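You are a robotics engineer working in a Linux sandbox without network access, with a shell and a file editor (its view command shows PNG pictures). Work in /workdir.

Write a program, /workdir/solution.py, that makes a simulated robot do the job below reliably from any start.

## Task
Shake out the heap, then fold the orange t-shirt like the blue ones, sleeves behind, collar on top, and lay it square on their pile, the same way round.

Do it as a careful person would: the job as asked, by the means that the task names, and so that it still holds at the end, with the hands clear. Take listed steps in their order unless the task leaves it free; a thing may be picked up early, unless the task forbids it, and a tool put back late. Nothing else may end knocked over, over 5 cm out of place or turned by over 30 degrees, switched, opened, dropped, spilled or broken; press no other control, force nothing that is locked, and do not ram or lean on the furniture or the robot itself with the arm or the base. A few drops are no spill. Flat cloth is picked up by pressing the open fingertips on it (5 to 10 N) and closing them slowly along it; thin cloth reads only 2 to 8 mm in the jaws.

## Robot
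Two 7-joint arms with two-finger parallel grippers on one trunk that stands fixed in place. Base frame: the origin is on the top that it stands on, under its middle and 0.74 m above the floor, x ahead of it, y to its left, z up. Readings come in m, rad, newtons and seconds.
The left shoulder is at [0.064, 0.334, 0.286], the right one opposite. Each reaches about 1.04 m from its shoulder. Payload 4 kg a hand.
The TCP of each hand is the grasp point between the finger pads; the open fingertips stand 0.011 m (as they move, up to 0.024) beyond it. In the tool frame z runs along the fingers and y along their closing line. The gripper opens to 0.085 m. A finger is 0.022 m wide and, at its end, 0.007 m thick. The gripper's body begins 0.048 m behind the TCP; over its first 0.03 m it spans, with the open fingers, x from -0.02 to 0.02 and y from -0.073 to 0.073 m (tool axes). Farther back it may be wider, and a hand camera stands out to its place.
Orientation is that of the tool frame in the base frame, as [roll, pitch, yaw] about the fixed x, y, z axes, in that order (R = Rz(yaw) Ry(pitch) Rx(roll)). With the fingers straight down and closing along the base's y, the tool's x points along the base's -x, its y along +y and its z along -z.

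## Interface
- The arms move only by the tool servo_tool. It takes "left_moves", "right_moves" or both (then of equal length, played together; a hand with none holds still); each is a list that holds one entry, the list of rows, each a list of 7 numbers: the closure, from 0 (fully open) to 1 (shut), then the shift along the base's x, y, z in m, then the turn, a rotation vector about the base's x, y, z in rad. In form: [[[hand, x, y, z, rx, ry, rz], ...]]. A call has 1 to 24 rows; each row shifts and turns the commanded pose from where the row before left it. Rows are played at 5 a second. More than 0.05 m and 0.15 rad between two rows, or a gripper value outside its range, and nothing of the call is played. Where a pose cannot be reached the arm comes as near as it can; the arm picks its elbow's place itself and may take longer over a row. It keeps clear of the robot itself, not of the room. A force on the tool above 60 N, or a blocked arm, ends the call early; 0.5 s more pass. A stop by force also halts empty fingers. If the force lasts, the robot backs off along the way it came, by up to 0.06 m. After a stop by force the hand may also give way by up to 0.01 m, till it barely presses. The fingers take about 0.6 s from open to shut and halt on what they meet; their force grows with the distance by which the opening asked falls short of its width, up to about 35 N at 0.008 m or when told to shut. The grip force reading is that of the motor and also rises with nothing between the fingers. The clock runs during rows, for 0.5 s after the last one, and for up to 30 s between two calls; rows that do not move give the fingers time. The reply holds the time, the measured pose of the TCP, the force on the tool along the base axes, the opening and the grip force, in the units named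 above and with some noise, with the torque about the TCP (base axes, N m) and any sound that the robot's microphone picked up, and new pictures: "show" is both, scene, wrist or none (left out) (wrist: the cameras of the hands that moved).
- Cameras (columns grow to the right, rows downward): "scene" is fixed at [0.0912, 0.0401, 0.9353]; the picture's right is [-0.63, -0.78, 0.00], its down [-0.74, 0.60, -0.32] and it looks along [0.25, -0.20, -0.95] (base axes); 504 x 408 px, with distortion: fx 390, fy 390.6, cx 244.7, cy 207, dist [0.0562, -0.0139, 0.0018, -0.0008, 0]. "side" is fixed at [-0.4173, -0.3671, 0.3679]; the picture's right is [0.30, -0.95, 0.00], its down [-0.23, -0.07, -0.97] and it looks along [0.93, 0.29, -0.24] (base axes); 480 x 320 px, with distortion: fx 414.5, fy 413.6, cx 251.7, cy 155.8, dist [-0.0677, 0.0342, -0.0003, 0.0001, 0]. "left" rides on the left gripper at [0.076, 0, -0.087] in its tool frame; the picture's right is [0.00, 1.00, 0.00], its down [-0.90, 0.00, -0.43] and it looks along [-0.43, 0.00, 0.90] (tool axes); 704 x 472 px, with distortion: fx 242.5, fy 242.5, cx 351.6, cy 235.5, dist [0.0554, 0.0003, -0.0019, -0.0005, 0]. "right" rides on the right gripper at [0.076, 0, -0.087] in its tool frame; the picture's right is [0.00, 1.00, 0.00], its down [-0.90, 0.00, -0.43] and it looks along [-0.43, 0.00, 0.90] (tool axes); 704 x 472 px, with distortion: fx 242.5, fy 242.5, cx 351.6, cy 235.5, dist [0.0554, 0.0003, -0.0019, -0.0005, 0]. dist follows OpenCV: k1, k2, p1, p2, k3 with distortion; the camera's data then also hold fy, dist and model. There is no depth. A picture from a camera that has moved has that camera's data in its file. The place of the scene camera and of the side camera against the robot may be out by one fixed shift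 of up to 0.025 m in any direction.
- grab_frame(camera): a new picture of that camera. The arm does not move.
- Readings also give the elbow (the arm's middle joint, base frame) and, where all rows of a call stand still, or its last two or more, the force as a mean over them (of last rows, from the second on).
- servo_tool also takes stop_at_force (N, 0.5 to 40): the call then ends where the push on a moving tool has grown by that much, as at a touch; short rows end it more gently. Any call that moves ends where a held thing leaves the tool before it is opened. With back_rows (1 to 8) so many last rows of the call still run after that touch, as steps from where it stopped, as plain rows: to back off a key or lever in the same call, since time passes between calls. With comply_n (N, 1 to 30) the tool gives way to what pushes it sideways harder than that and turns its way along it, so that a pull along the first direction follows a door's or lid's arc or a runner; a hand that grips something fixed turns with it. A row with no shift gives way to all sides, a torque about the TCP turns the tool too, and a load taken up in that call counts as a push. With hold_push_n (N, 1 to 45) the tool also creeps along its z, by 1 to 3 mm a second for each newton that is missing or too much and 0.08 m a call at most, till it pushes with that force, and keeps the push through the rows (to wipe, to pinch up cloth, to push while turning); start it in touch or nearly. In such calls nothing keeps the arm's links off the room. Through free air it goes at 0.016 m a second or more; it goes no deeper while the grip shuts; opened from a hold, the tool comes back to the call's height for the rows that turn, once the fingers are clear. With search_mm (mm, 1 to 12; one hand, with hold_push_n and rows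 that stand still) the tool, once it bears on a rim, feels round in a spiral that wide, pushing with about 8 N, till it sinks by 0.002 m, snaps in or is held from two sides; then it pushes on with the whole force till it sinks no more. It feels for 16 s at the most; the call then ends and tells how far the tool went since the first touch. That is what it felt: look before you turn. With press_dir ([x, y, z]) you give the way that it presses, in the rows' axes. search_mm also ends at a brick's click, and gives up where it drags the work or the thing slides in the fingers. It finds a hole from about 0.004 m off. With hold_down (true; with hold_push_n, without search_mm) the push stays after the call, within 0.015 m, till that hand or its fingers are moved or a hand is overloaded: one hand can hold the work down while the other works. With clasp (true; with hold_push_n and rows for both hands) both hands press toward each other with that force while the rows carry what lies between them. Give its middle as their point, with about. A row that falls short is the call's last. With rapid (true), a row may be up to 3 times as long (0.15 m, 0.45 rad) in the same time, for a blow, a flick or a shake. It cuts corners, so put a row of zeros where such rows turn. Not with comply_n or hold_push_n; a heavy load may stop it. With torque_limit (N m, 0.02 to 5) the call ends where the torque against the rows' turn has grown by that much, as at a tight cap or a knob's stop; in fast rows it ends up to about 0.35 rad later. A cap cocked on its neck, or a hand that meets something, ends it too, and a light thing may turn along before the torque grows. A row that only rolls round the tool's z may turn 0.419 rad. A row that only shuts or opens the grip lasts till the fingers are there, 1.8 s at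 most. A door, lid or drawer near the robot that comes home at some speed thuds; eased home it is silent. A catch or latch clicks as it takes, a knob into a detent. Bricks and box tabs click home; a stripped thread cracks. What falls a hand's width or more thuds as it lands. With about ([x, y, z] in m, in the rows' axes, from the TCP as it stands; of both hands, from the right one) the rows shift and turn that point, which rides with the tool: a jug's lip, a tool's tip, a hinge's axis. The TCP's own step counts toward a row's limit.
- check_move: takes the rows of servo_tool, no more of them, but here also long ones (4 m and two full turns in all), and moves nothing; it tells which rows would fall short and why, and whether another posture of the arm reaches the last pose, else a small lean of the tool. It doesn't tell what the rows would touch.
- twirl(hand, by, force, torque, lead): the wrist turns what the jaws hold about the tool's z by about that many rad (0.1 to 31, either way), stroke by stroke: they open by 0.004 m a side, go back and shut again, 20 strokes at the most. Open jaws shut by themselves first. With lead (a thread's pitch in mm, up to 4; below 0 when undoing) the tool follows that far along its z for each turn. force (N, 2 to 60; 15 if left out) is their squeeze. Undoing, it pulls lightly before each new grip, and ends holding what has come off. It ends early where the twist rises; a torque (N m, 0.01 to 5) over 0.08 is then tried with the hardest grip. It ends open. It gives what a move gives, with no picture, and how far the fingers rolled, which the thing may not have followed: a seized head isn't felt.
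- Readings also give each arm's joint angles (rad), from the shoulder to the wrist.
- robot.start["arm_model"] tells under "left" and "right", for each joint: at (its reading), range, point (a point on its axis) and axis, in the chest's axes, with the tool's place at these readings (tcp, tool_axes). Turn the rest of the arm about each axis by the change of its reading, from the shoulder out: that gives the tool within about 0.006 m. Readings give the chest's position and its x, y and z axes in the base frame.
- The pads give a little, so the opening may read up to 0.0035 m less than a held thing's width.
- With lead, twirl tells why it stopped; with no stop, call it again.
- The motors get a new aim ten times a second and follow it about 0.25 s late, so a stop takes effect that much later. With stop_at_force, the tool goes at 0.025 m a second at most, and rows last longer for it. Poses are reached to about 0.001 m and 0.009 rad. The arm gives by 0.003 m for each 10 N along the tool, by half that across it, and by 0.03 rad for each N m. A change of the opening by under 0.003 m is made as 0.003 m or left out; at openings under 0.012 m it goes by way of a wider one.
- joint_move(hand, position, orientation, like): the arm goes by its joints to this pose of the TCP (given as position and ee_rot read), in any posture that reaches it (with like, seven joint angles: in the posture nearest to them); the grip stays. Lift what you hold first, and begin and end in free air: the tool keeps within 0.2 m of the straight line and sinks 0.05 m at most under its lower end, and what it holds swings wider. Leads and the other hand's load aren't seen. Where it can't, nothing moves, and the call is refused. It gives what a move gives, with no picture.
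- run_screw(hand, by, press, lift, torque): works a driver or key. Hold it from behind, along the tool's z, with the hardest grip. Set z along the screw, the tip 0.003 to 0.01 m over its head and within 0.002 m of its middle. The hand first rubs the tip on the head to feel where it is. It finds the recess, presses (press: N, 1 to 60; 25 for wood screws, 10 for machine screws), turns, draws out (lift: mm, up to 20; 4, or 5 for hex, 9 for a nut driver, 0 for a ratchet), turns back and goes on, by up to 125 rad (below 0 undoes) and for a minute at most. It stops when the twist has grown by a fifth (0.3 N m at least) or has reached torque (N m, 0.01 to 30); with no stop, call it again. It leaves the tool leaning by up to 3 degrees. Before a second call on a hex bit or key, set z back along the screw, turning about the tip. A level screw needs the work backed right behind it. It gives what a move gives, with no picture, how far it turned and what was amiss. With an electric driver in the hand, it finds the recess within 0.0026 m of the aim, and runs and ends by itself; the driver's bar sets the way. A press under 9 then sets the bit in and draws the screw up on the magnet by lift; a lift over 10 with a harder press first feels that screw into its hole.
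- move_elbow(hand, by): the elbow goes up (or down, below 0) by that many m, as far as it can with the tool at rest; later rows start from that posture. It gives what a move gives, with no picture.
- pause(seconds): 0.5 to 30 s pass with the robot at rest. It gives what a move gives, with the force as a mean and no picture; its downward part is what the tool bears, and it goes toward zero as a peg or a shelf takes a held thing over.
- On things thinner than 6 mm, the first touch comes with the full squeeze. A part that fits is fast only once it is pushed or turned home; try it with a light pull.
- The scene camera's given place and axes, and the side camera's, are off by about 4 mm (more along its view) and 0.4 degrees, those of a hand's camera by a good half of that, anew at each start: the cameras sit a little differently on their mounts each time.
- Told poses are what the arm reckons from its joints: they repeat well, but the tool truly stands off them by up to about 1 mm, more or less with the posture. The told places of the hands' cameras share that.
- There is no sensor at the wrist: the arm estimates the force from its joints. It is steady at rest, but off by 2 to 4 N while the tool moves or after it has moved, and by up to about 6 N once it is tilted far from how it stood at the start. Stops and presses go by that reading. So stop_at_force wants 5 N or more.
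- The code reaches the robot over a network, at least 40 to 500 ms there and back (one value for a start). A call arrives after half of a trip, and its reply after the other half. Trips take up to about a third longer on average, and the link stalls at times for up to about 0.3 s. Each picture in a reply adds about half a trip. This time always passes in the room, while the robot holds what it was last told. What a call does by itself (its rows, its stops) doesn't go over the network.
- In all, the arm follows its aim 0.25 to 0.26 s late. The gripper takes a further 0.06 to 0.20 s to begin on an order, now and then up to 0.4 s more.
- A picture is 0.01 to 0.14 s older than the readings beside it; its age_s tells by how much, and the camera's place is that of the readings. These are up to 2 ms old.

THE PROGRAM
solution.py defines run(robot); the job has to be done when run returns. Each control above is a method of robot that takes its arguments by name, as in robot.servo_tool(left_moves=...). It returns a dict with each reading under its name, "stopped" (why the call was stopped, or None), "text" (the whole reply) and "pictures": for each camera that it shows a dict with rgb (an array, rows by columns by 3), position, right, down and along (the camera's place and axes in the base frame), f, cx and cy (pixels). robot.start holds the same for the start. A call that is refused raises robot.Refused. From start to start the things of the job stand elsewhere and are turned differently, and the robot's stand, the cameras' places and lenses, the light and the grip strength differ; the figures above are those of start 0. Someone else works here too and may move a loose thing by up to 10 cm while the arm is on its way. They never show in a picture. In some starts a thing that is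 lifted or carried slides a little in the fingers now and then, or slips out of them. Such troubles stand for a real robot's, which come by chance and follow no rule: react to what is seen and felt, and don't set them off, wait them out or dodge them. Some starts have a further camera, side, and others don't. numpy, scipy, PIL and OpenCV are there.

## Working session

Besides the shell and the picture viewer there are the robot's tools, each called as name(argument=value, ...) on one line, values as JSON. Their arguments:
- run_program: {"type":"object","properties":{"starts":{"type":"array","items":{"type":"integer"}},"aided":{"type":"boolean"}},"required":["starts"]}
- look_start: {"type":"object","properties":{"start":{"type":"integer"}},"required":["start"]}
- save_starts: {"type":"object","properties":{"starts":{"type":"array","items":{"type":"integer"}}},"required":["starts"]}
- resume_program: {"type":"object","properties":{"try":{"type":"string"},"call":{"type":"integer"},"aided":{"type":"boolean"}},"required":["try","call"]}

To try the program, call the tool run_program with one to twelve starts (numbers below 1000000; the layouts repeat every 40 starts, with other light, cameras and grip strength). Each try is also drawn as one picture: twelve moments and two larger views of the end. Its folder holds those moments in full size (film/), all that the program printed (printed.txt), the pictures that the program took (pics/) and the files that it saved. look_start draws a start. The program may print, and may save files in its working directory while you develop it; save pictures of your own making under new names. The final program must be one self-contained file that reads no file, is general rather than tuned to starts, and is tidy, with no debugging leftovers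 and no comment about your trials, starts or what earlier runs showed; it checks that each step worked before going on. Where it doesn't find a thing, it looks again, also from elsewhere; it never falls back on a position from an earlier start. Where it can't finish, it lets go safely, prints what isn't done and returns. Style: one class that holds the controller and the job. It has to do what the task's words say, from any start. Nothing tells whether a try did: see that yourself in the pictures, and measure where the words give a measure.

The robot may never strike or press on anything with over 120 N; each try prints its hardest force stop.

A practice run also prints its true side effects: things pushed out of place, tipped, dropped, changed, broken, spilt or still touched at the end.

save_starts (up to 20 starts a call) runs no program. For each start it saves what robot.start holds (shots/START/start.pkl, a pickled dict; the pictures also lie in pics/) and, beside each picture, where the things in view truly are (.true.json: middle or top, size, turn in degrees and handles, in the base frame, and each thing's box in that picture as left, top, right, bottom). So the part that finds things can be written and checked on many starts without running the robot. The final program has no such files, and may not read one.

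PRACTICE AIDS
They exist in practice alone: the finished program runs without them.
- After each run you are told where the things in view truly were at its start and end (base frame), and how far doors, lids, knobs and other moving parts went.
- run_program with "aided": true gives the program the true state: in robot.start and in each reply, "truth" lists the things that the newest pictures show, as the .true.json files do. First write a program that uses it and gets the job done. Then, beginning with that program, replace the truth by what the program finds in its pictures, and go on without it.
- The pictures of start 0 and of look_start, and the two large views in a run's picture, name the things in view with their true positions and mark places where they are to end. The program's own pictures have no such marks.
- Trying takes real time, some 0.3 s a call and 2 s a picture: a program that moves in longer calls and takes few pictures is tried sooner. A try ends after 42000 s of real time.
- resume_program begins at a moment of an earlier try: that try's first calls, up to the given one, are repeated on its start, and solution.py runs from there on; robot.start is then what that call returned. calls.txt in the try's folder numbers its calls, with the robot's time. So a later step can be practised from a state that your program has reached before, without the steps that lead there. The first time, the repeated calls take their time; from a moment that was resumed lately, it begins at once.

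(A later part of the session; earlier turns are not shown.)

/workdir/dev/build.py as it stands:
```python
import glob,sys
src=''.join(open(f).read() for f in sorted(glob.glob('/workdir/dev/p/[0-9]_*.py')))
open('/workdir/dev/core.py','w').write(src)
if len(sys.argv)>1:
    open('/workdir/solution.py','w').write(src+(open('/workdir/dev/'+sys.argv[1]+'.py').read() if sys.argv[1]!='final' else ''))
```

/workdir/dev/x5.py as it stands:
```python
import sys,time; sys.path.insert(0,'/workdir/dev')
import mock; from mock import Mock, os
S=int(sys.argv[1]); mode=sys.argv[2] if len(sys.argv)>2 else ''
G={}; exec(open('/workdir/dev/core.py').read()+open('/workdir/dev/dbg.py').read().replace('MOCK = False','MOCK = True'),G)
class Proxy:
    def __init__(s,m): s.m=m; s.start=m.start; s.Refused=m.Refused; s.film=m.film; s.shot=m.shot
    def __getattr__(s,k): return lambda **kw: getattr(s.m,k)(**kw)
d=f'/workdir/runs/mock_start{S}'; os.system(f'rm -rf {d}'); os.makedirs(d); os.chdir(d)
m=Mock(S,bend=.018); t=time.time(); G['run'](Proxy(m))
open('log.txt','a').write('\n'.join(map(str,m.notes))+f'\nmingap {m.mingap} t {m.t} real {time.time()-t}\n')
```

View /workdir/v/a.png

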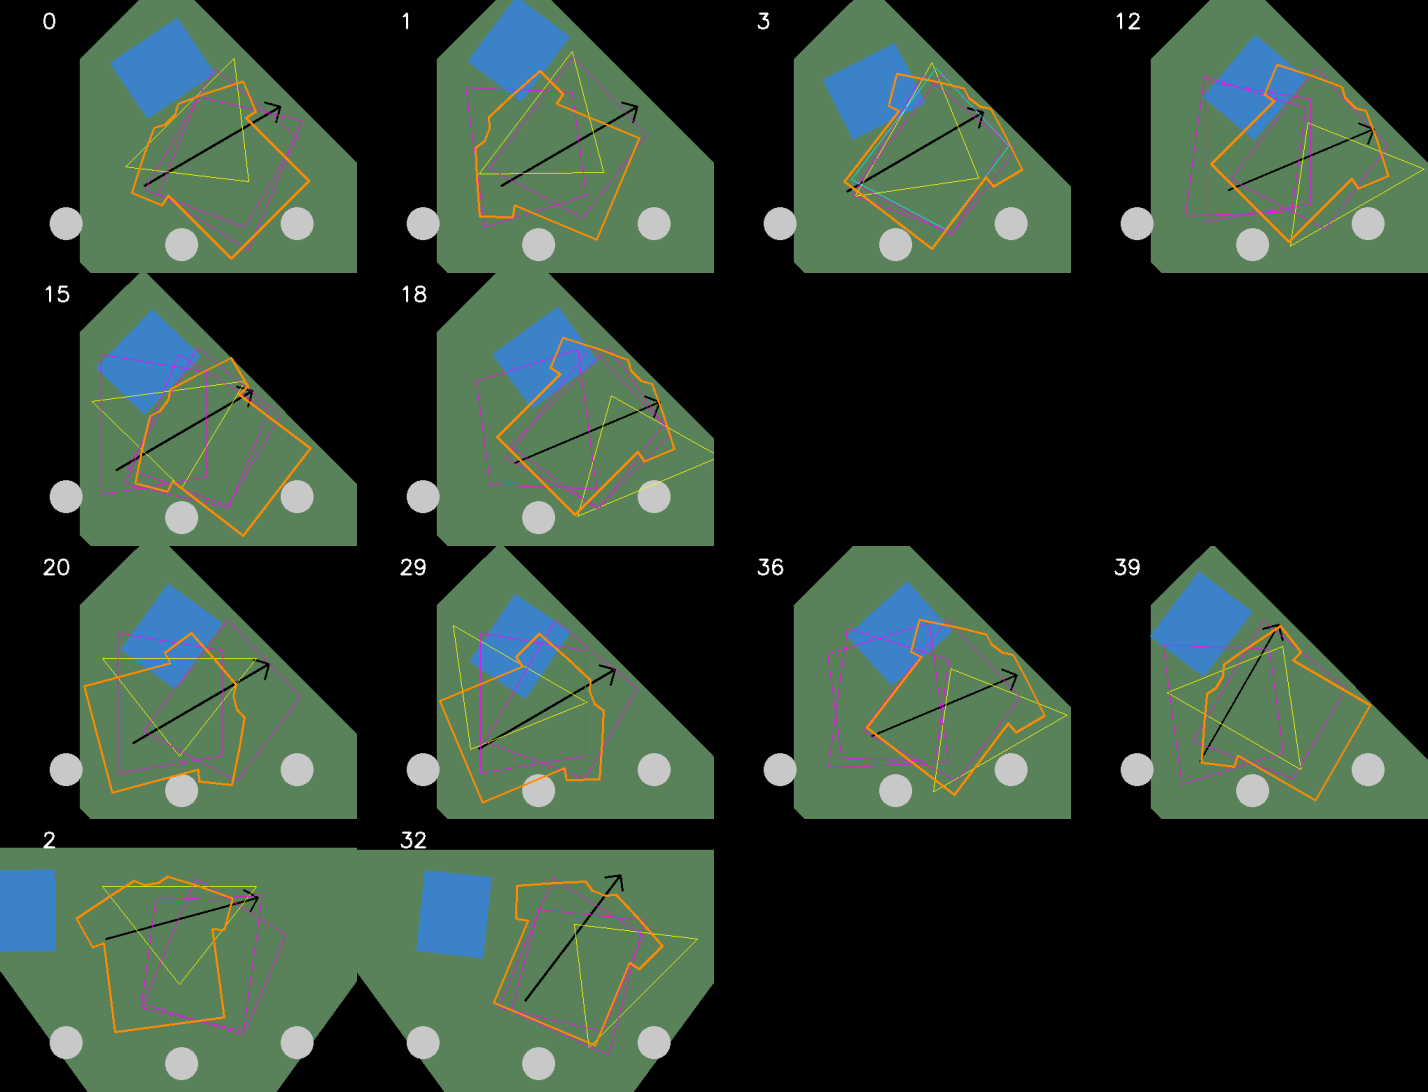

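```bash
cd /workdir; ls; ls dev dev/p; wc -l dev/p/*.py dev/dbg.py
```

```text
dev
pics
runs
shots
solution.py
start0
v
dev:
base.py
base2.py
build.py
cloth.py
core.py
dbg.py
dbg009.py
ds.py
e1.py
e2.py
e3.py
e4.py
ed.py
g1.py
g2.py
geo.py
h1.py
h2.py
h3.py
h4.py
h5.py
heap0.npy
heap12.npy
heap3.npy
heap6.npy
heap7.npy
jit.py
k1.py
k1.sh
k2.py
kin.py
lay.pkl
looks009.pkl
mock.py
mock0.py
mont.py
p
p009
sh2.py
sheet.py
t1.py
t2.py
t3.py
t4.py
t5.py
v1.py
v2.py
v3.py
v4.py
vis.py
x1.py
x2.py
x3.py
x4.py
x5.py

dev/p:
1_head.py
2_motion.py
3_vision.py
4_plan.py
5_hand.py
6_job.py
  248 dev/p/1_head.py
  266 dev/p/2_motion.py
  333 dev/p/3_vision.py
  180 dev/p/4_plan.py
  169 dev/p/5_hand.py
  288 dev/p/6_job.py
  131 dev/dbg.py
 1615 total
```

```bash
cd /workdir; python3 dev/build.py; (OMP_NUM_THREADS=1 timeout 2400 python3 dev/x5.py 32 > /tmp/m32.txt 2>&1 &); (OMP_NUM_THREADS=1 timeout 2400 python3 dev/x5.py 20 > /tmp/m20.txt 2>&1 &); cat dev/p/1_head.py dev/p/2_motion.py
```

```text
"""Shake out a heaped t-shirt, fold it like the ones on the pile and lay it on them.

The heap is drawn out by its ends, then laid down by the sleeves and by the hem till it
lies flat and face down. Its sides are folded in. Hung from its shoulders, it is then
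laid on the pile hem first, out to the far edge and back, so that the collar ends on top.
"""
import itertools
import re
from collections import namedtuple

import cv2
import numpy as np
from numpy.linalg import norm
from scipy import ndimage
from scipy.spatial.distance import cdist
from scipy.spatial.transform import Rotation

# The arms. Lengths are in m and angles in rad, in the base frame.
HANDS = ("left", "right")
ORDERS = (HANDS, HANDS[::-1])
OTHER = {"left": "right", "right": "left"}
SIDE = {"left": 1, "right": -1}
SHOULDER = {hand: np.array([0.06, 0.33 * SIDE[hand], 0.2857]) for hand in HANDS}
UPPER_ARM, FOREARM, HAND = 0.4208, 0.3143, 0.3095
OPEN = 0.085
HELD = 0.0012
YAW_RANGE = 2.65
IMPOSSIBLE = 120
TIME_LIMIT = 1200

# A pose is the TCP's place, the heading of the hand camera's side, the tilt of the
# wrist from the vertical as a vector along the table, and the opening of the jaws.
XY, XYZ, Z, YAW, LEAN, GAP = slice(0, 2), slice(0, 3), 2, 3, slice(4, 6), 6
LEANS = np.array([lean for lean in itertools.product(np.arange(-7, 8) * 0.13, repeat=2)
                  if norm(lean) < 0.95])

# Balls that cover a hand: towards its camera, across the jaws, towards the wrist, radius.
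HAND_BALLS = np.array([
    (0, 0, 0, 0.018), (0, 0.03, 0.05, 0.026), (0, -0.03, 0.05, 0.026), (0, 0, 0.09, 0.042),
    (0, 0, 0.14, 0.042), (0, 0, 0.2, 0.04), (0, 0, 0.255, 0.043), (0, 0, 0.31, 0.058),
    (0.078, 0, 0.095, 0.025), (0.055, 0.022, 0.165, 0.028), (0.055, -0.022, 0.165, 0.028)])
ARM_RADII = np.r_[HAND_BALLS[:, 3], 0.046, 0.05, 0.056, 0.08, 0.058, 0.054, 0.05, 0.05]
IN_HAND, IN_UPPER_ARM = slice(0, len(HAND_BALLS)), slice(-3, None)

# Balls that cover the camera post and the foot of each arm: x, y, z, radius.
POST = np.array([(0, 0, 0.02, 0.046)]
                + [(x, 0, 0.09, 0.025) for x in np.arange(-0.09, 0.07, 0.0375)]
                + [(-0.28 * (z - 0.1), 0, z, 0.024) for z in np.arange(0.14, 0.85, 0.05)])
FEET = np.array([(*SHOULDER[hand][XY], z, radius) for hand in HANDS
                 for z, radius in ((0.04, 0.05), (0.11, 0.05), (0.18, 0.05), (0.2857, 0.065))])
STAND = np.r_[POST, FEET]
UPRIGHTS = np.array([(0, 0), SHOULDER["left"][XY], SHOULDER["right"][XY]])

# The shirt lying flat, x across it and y from the hem to the collar.
HALF_WIDTH, LENGTH, STAR = 0.157, 0.42, np.array([0.0, 0.265])
HALF_OUTLINE = [(HALF_WIDTH, 0), (HALF_WIDTH, 0.255), (0.19, 0.248), (0.225, 0.335),
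                (0.125, 0.385), (0.048, LENGTH), (0.02, 0.405)]
OUTLINE = np.array(HALF_OUTLINE + [(-x, y) for x, y in HALF_OUTLINE[::-1]])
CORNERS = np.array([(-HALF_WIDTH, 0), (HALF_WIDTH, 0)])
CUFFS = np.array([(-0.215, 0.315), (0.215, 0.315)])
FOLD_LINE = 0.091
PILE_HEIGHT = 0.042

# Pictures are redrawn as seen from above, on this grid.
CELL = 0.002
GRID = np.stack(np.meshgrid(np.arange(-0.2, 0.8, CELL), np.arange(-0.7, 0.7, CELL),
                            indexing="ij"), -1)
UPRIGHT_DISTANCE = norm(GRID[..., None, :] - UPRIGHTS, axis=-1).min(-1)

# A place to pinch and the heading from it out of the cloth. At a tip the jaws close
# across that heading. At an edge they close along it, and only the outer finger moves.
Spot = namedtuple("Spot", "point out at_edge gap")
View = namedtuple("View", "rgb warmth seen table orange blue white")
Cloth = namedtuple("Cloth", "mask points outline star view")
Pile = namedtuple("Pile", "centre collar size")
Shape = namedtuple("Shape", "match face_up corners cuffs")
Flat = namedtuple("Flat", "hem ahead share")
Plan = namedtuple("Plan", "cost spots grasps choice")

# Where hands end a drag, its direction, and 1 or -1 as the first point is left or right.
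Lay = namedtuple("Lay", "end drag side")
Laid = namedtuple("Laid", "hold lay")

# A way to hold the shirt and drag it down. It gives the most distance between the hands,
# the length that hangs, how far the held tips point ahead, and the sides allowed with their
# costs. The rest is in the lay's axes, for side 1: the boxes that need free table (half
# width, front, rear, weight), and the pairs of points to be pinched later. These are tips
# unless the way out of their edge is given. If handed, the first is the left hand's.
Hold = namedtuple("Hold", "span drop splay sides boxes pairs")
Pair = namedtuple("Pair", "first second out handed", defaults=(None, False))
BY_ONE_TIP = Hold(
    0.0, 0.46, 1.57, sides=((1, 0),),
    boxes=((0.05, -0.05, -0.3, 0.1), (0.05, -0.33, -0.47, 0.3)),
    pairs=(Pair((0, 0), (0, -0.44)), Pair((0.04, 0), (0.04, -0.35)),
           Pair((-0.04, 0), (-0.04, -0.35))))
BY_THE_ENDS = Hold(
    0.48, 0.27, 0.0, sides=((1, 0), (-1, 0)),
    boxes=((0.23, 0.01, -0.1, 0.03), (0.13, -0.14, -0.29, 0.05)),
    pairs=(Pair((-0.22, -0.02), (0.1, -0.27)), Pair((-0.1, -0.27), (0.22, -0.02))))
BY_THE_SLEEVES = Hold(
    0.44, 0.3, 0.0, sides=((1, 0), (-1, 4)),
    boxes=((0.21, 0.01, -0.04, 0.02), (0.15, -0.08, -0.22, 0.03), (0.16, -0.27, -0.32, 0.2)),
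    pairs=(Pair((-0.135, -0.27), (0.135, -0.27), (0, -1), True),))
BY_THE_HEM = Hold(
    0.305, 0.4, 0.8, sides=((-1, 0),),
    boxes=((0.1, 0.02, -0.37, 0.3), (0.155, 0.02, -0.33, 0.06), (0.21, -0.25, -0.32, 0.02),
           (0.05, -0.395, -0.395, 0.3)),
    pairs=(Pair((0.13, 0), (0.175, -0.28), (1, 0)), Pair((-0.13, 0), (-0.175, -0.28), (-1, 0)),
           Pair((-0.072, -0.352), (0.072, -0.352), (0, -1), True)))
TO_CHANGE_HANDS = Hold(
    0.305, 0.4, 0.8, sides=((1, 2), (-1, 0)),
    boxes=((0.15, 0.02, -0.08, 0.2), (0.15, -0.12, -0.3, 0.02), (0.05, -0.38, -0.38, 0.02)),
    pairs=(Pair((-0.135, 0), (0.135, 0), (0, 1), True),))
BY_THE_SHOULDERS = Hold(
    0.15, 0.41, None, sides=((1, 0),),
    boxes=((0.1, 0.04, -0.38, 0.3), (0.15, 0, -0.38, 0.03)),
    pairs=(Pair((0.12, -0.06), (0.12, -0.36), (1, 0)), Pair((-0.12, -0.06), (-0.12, -0.36), (-1, 0)),
           Pair((-0.072, 0), (0.072, 0), (0, 1), True)))


class Setback(Exception):
    """A step did not have the effect that the next one needs."""


def wrap(angle):
    return (angle + np.pi) % (2 * np.pi) - np.pi


def unit(vector):
    return vector / np.maximum(norm(vector, axis=-1, keepdims=True), 1e-9)


def heading(vector):
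    return np.arctan2(vector[..., 1], vector[..., 0])


def bearing(line):
    """The heading of a line from the right hand to the left, with no jump unless they cross."""
    return np.pi / 2 + wrap(heading(line) - np.pi / 2)


def towards(angle):
    return np.stack([np.cos(angle), np.sin(angle)], -1)


def left_of(vector):
    return np.stack([-vector[..., 1], vector[..., 0]], -1)


def place(origin, ahead, points):
    """Base coordinates of points given as (to the right, ahead) from an origin."""
    points = np.asarray(points, float)
    return origin + points[..., 1:] * ahead - points[..., :1] * left_of(ahead)


def local(origin, ahead, points):
    """The inverse of place."""
    offset = points - origin
    return np.stack([-(offset * left_of(ahead)).sum(-1), (offset * ahead).sum(-1)], -1)


def excess(amount, scale):
    """A penalty for the part of an amount that lies above zero."""
    return (np.maximum(amount, 0) / scale) ** 2


def tangle(left, right):
    """A penalty for arms that come close, seen from above, with hands at these places."""
    shares = np.array([[0.4], [0.6], [0.8], [1]])
    left, right = (SHOULDER[hand][XY] + shares * (at[..., None, :] - SHOULDER[hand][XY])
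                   for hand, at in zip(HANDS, (left, right)))
    return excess(0.125 - norm(left[..., None, :] - right[..., None, :, :], axis=-1)
                  .min((-1, -2)), 0.02)


def lookup(image, points):
    """The values of an image on the grid at places on the table."""
    index = np.rint((points - GRID[0, 0]) / CELL).astype(int)
    index = np.clip(index, 0, np.array(GRID.shape[:2]) - 1)
    return image[index[..., 0], index[..., 1]]


def disc(radius):
    return cv2.getStructuringElement(cv2.MORPH_ELLIPSE, (2 * round(radius / CELL) + 1,) * 2)


def grown(mask, radius):
    return cv2.dilate(mask.astype(np.uint8), disc(radius)) > 0


def despeckled(mask, radius):
    return cv2.morphologyEx(mask.astype(np.uint8), cv2.MORPH_OPEN, disc(radius)) > 0


def largest(mask):
    labels, count = ndimage.label(mask)
    return labels == 1 + np.argmax(np.bincount(labels.ravel())[1:]) if count else mask


def hull(mask):
    filled = np.zeros(mask.shape, np.uint8)
    if mask.any():
        cv2.fillConvexPoly(filled, cv2.convexHull(cv2.findNonZero(mask.astype(np.uint8))), 1)
    return filled > 0


def area(mask):
    return np.count_nonzero(mask) * CELL ** 2


def pose(xy, z, yaw=0.0, lean=(0, 0), gap=OPEN):
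    return np.r_[xy, z, yaw, lean, gap]


def moved(start, xy=None, z=None, yaw=None, lean=None, gap=None):
    """A copy of a pose, or of many, with some parts replaced."""
    result = np.array(start, float)
    for part, value in ((XY, xy), (Z, z), (YAW, yaw), (LEAN, lean), (GAP, gap)):
        if value is not None:
            result[..., part] = value
    return result


def rotation(poses):
    yaw, lean = poses[..., YAW, None], poses[..., LEAN]
    tilt = Rotation.from_rotvec(np.concatenate([left_of(lean), 0 * yaw], -1))
    return tilt * Rotation.from_rotvec(yaw * [0, 0, 1]) * Rotation.from_rotvec([np.pi, 0, 0])


def fingertip(gap):
    """How far the fingertips stand beyond the TCP at an opening."""
    return np.sqrt(0.057 ** 2 - (gap / 2 - 0.006) ** 2) - 0.0327



def subdivided(starts, ways, step, turn):
    """Poses from the starts through the ways, no more than a step and a turn apart."""
    full = {hand: np.vstack([starts[hand], way]) for hand, way in ways.items()}
    counts = 0
    for way in full.values():
        change = np.diff(way, axis=0)
        tilt = norm(change[:, LEAN], axis=1)
        swing = np.hypot(abs(change[:, YAW]) + 0.45 * tilt, tilt)
        counts = np.maximum(counts, np.maximum(norm(change[:, XYZ], axis=1) / step, swing / turn))
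    times = np.concatenate([index + np.linspace(0, 1, int(count) + 2)[1:]
                            for index, count in enumerate(counts)])
    return {hand: np.stack([np.interp(times, np.arange(len(way)), column) for column in way.T], 1)
            for hand, way in full.items()}


class ShirtFolder:
    """Drives both arms through the job."""

    def __init__(self, robot):
        self.robot = robot
        self.reading = robot.start
        self.at = {hand: self.measured(hand) for hand in HANDS}
        self.tint = {}
        self.edge_distance = np.ones(GRID.shape[:2])
        self.ease = None
        self.pile = None
        self.places = {}
        self.shapes = self.folded_shapes()
        self.centre = None
        self.lays = []
        self.last = None
        self.setbacks = 0
        self.random = np.random.default_rng(0)

    # The model of the arms

    @staticmethod
    def limbs(hand, poses):
        """The centres of the balls that cover an arm with its elbow up."""
        lean, yaw = poses[..., LEAN], poses[..., YAW]
        tilt = norm(lean, axis=-1, keepdims=True)
        up = np.concatenate([lean * np.sinc(tilt / np.pi), np.cos(tilt)], -1)
        out = np.stack([np.cos(yaw), np.sin(yaw), 0 * yaw], -1)
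        out -= (out * up).sum(-1, keepdims=True) / (1 + up[..., 2:]) * (up + [0, 0, 1])
        axes = np.stack([out, np.cross(up, out), up], -2)
        wrist = poses[..., XYZ] + HAND * up
        reach = norm(wrist - SHOULDER[hand], axis=-1, keepdims=True)
        ray = (wrist - SHOULDER[hand]) / reach
        along = np.minimum((UPPER_ARM ** 2 - FOREARM ** 2 + reach ** 2) / (2 * reach), UPPER_ARM)
        elbow = (SHOULDER[hand] + ray * along
                 + unit([0, 0, 1] - ray * ray[..., 2:]) * np.sqrt(UPPER_ARM ** 2 - along ** 2))
        arm = ([wrist + (elbow - wrist) * share for share in (0.25, 0.5, 0.75, 1)]
               + [elbow + (SHOULDER[hand] - elbow) * share for share in (0.2, 0.4, 0.6, 0.8)])
        return np.concatenate([poses[..., None, XYZ] + HAND_BALLS[:, :3] @ axes,
                               np.stack(arm, -2)], -2)

    def strain(self, hand, poses):
        """How near each pose brings an arm to its limits, the stand or the room around."""
        balls = self.limbs(hand, poses)
        tip, wrist, elbow = balls[:, 0], balls[:, 7], balls[:, -5]
        reach = norm(wrist - SHOULDER[hand], axis=1)
        bend = np.arccos(np.clip((unit(wrist - elbow) * unit(tip - wrist)).sum(1), -1, 1))
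        arm = wrist[:, XY] - SHOULDER[hand][XY]
        twist = poses[:, YAW] - heading(arm)
        gaps = (cdist(balls.reshape(-1, 3), STAND[:, :3]).reshape(len(poses), -1, len(STAND))
                - ARM_RADII[:, None] - STAND[:, 3])
        own = (norm(balls[:, :4, None] - balls[:, None, IN_UPPER_ARM], axis=-1)
               - ARM_RADII[:4, None] - ARM_RADII[IN_UPPER_ARM])
        gap = np.min([gaps[:, IN_HAND].min((1, 2)), gaps[:, :, :len(POST)].min((1, 2)),
                      own.min((1, 2)), (balls[:, 3:, 2] - ARM_RADII[3:]).min(1)], 0)
        in_plan = balls[:, IN_HAND, XY]
        astray = ARM_RADII[IN_HAND] + np.minimum(
            -lookup(self.edge_distance, in_plan) - 0.035,
            norm(in_plan - SHOULDER[hand][XY], axis=-1) - 0.46)
        return (excess(0.265 - reach, 0.006) + excess(reach - 0.7, 0.008)
                + excess(bend - 1.9, 0.04) + excess(abs(twist) - YAW_RANGE, 0.1)
                + excess(0.17 - norm(arm, axis=1), 0.02) + excess(abs(heading(arm)) - 1.7, 0.1)
                + excess(0.028 - gap, 0.007) + excess(0.012 - gap, 0.0007)
                + excess(astray.max(1), 0.007))

    def crowding(self, left, right):
        """How near the arms come to each other, for each pair of their poses."""
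        distances = cdist(self.limbs("left", left).reshape(-1, 3),
                          self.limbs("right", right).reshape(-1, 3))
        gap = (distances.reshape(len(left), len(ARM_RADII), len(right), -1)
               - ARM_RADII[:, None, None] - ARM_RADII).min((1, 3))
        crossing = np.minimum(tangle(left[:, None, XY], right[:, XY]), 12)
        return excess(0.035 - gap, 0.008) + excess(0.012 - gap, 0.0007) + crossing

    def ease_map(self, hand):
        """The least strain of a hand over the table, coarsely, at three heights."""
        places = GRID[::10, ::10].reshape(-1, 2)
        outward = unit(places - SHOULDER[hand][XY])
        poses = np.zeros((len(places), 7))
        maps = []
        for z in (0.03, 0.22, 0.42):
            costs = [3 * tilt ** 2 + self.strain(hand, moved(
                poses, places, z, heading(outward) + turn, outward * tilt))
                for tilt in np.arange(-0.8, 0.7, 0.16) for turn in (-1.5, 1.5)]
            coarse = np.minimum(np.min(costs, 0), 30).reshape(GRID[::10, ::10].shape[:2])
            maps.append(ndimage.map_coordinates(
                coarse, np.indices(GRID.shape[:2]) / 10, order=1, mode="nearest"))
        return maps

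    # Moving

    def measured(self, hand):
        place_now = np.array(self.reading[hand + "_position"], float)
        turn = Rotation.from_euler("xyz", self.reading[hand + "_ee_rot"])
        up = -turn.apply([0, 0, 1])
        lean = unit(up[XY]) * np.arccos(np.clip(up[Z], -1, 1))
        yaw = heading((Rotation.from_rotvec(np.r_[-left_of(lean), 0]) * turn).apply([1, 0, 0]))
        rough = (heading(place_now + HAND * up - SHOULDER[hand])
                 - SIDE[hand] * self.reading[hand + "_joint angles"][6])
        gap = 0.0 if self.reading[hand + "_grip_width"] < 0.012 else OPEN
        return pose(place_now[XY], place_now[Z], rough + wrap(yaw - rough), lean, gap)

    def holds(self, hand):
        return self.at[hand][GAP] == 0 and self.reading[hand + "_grip_width"] > HELD

    def route(self, ways, start=None, fixed_end=False):
        """Lean the hands along their ways so that the arms reach and keep clear.

        The leans given in the ways are wishes. Returns the cost and the new ways.
        """
        start = start or self.at
        ways = subdivided(start, ways, 0.14, 0.8)
        count = len(next(iter(ways.values())))
        options, costs = {}, {}
        for hand in HANDS:
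            options[hand], costs[hand] = [start[hand][None]], [np.zeros(1)]
            for index in range(count):
                wish = ways[hand][index] if hand in ways else start[hand]
                if hand not in ways or (fixed_end and index == count - 1):
                    poses = wish[None]
                else:
                    poses = moved(np.tile(wish, (len(LEANS), 1)), lean=LEANS + wish[LEAN])
                cost = self.strain(hand, poses) + 3 * ((poses - wish) ** 2).sum(1)
                best = np.argsort(cost)[:14]
                options[hand].append(poses[best])
                costs[hand].append(cost[best])
        total, links = np.zeros(1), []
        for index in range(1, count + 1):
            left, right = (8 * cdist(options[hand][index][:, LEAN],
                                     options[hand][index - 1][:, LEAN]) ** 2 for hand in HANDS)
            steps = left[:, None, :, None] + right[None, :, None, :]
            steps = steps.reshape(-1, len(total)) + total
            here = (self.crowding(options["left"][index], options["right"][index])
                    + costs["left"][index][:, None] + costs["right"][index])
            links.append(steps.argmin(1))
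            total = steps.min(1) + here.ravel()
        state, chosen = total.argmin(), {hand: [] for hand in HANDS}
        for index in range(count, 0, -1):
            for hand, pick in zip(HANDS, divmod(state, len(options["right"][index]))):
                chosen[hand].insert(0, options[hand][index][pick])
            state = links[index - 1][state]
        return total.min() / np.sqrt(count), {hand: np.array(chosen[hand]) for hand in ways}

    def play(self, ways, step=0.047, **options):
        """Move hands through lists of poses. Returns why they did not arrive, if so.

        A call ends at a row that falls short; the rest is played from where the hands are.
        """
        if step > 0.05:
            options["rapid"] = True
        patience, left_over = 5, True
        while left_over:
            ways = subdivided(self.at, ways, step, 0.42 if step > 0.05 else 0.14)
            moves = {}
            for hand, way in ways.items():
                part = np.vstack([self.at[hand], way[:24]])
                turns = (rotation(part[1:]) * rotation(part[:-1]).inv()).as_rotvec()
                rows = np.c_[np.clip(1 - part[1:, GAP] / OPEN, 0, 1),
                             np.diff(part[:, XYZ], axis=0), turns]
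                moves[hand + "_moves"] = [rows.tolist()]
            self.reading = self.robot.servo_tool(**moves, **options)
            short = re.search(r"out of reach.*?row (\d+)", self.reading["text"])
            done = int(short[1]) if short else len(rows)
            aims = {hand: way[done - 1] for hand, way in ways.items()}
            self.at.update(aims)
            self.take_stock(bool(short or self.reading["stopped"]))
            if self.reading["stopped"]:
                return self.reading["stopped"]
            ways = {hand: way[done:] for hand, way in ways.items()}
            left_over = len(next(iter(ways.values())))
            if short:
                patience -= 1
                miss = max(norm(self.at[hand][XYZ] - aims[hand][XYZ]) for hand in ways)
                if not patience or miss > (0.04 if left_over else 0.012):
                    return "an arm cannot go that way"
                self.raise_elbows()
        return None

    def take_stock(self, cut_short=False):
        """Adopt the measured poses, except where the commanded one is only loaded."""
        for hand, aim in self.at.items():
            now = self.measured(hand)
            loaded = aim[GAP] == 0 or aim[Z] < 0.075
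            if cut_short or not loaded or norm(now[XYZ] - aim[XYZ]) > 0.009:
                self.at[hand] = moved(now, gap=aim[GAP])

    def move(self, ways, **options):
        """Play ways that have to run to their end and must not lose what is held."""
        holding = [hand for hand in ways if self.holds(hand) and ways[hand][-1][GAP] == 0]
        stopped = self.play(ways, **options)
        if stopped:
            raise Setback(stopped)
        if not all(self.holds(hand) for hand in holding):
            raise Setback("the shirt slipped from the fingers")

    def arc(self, hand, goal, turning, tuck, height, leader):
        """A way round the shoulder, drawn in to `tuck`, after the leader's if there is one."""
        ends = np.array([self.at[hand], goal])
        arms = ends[:, XY] - SHOULDER[hand][XY]
        shares = np.linspace(0, 1, 7)
        if leader:
            shares = np.clip(np.linspace(0, 1.6, 10) - 0.6 * (hand != leader), 0, 1)
        radii = np.interp(shares, (0, 1), norm(arms, axis=1))
        radii -= np.maximum(radii - tuck, 0) * np.interp(shares, (0, 0.3, 0.7, 1), (0, 1, 1, 0))
        angles = np.interp(shares, (0, 1), heading(arms))
        way = ends[0] + shares[:, None] * (goal - ends[0])
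        return np.vstack([moved(
            way, SHOULDER[hand][XY] + radii[:, None] * towards(angles), np.maximum(way[:, Z], height),
            angles + np.interp(shares, turning, ends[:, YAW] - heading(arms)), gap=goal[GAP]), goal])

    def travel(self, goals, fixed_end=True):
        """Bring empty hands to poses by the least strained of some arcs, or by the next best."""
        arcs = list(itertools.product(((0, 1), (0, 0.4), (0.6, 1)), (1.0, 0.33), (0.17, 0.33),
                                      (None, *goals) if len(goals) == 2 else (None,)))
        for _ in range(3):
            self.raise_elbows()
            plans = []
            for arc in arcs:
                cost, ways = self.route({hand: self.arc(hand, goal, *arc)
                                         for hand, goal in goals.items()}, fixed_end=fixed_end)
                plans.append((cost + 0.1 * len(plans), arc, ways))
                if min(plan[0] for plan in plans) < 2 + 0.5 * len(plans):
                    break
            _, arc, ways = min(plans, key=lambda plan: plan[0])
            stopped = self.play(ways, step=0.11)
            if not stopped:
                return
            arcs.remove(arc)
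        raise Setback(stopped)

    def raise_elbows(self):
        """Undo the drift of the elbows from their upright planes, with the hands at rest."""
        for hand in HANDS:
            if norm(self.limbs(hand, self.at[hand])[-5] - self.reading[hand + "_elbow"]) > 0.06:
                try:
                    self.reading = self.robot.move_elbow(hand=hand, by=0.2)
                except self.robot.Refused:
                    continue
                self.take_stock()

    def square_arm(self, hand):
        """Unwind the joints of an arm, in free air, to the posture that the model assumes."""
        if abs(self.reading[hand + "_joint angles"][2]) < 0.3:
            return
        here = self.at[hand]
        balls = self.limbs(hand, here) - SHOULDER[hand]
        arm = heading(balls[7])
        here = moved(here, yaw=np.clip(here[YAW], arm - 2.8, arm + 2.8))
        upper, fore, tool = (np.arctan2(link[XY] @ towards(arm), link[Z]) for link in
                             (balls[-5], balls[7] - balls[-5], balls[0] - balls[7]))
        like = [-SIDE[hand] * arm, upper, 0, wrap(fore - upper), 0, wrap(tool - fore),
                SIDE[hand] * (arm - here[YAW])]
        try:
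            self.reading = self.robot.joint_move(
                hand=hand, position=here[XYZ].tolist(), like=[float(q) for q in like],
                orientation=rotation(here).as_euler("xyz").tolist())
        except self.robot.Refused:
            return
        self.take_stock()

    @staticmethod
    def parked(hand):
        return pose((0.36, 0.5 * SIDE[hand]), 0.33)
```

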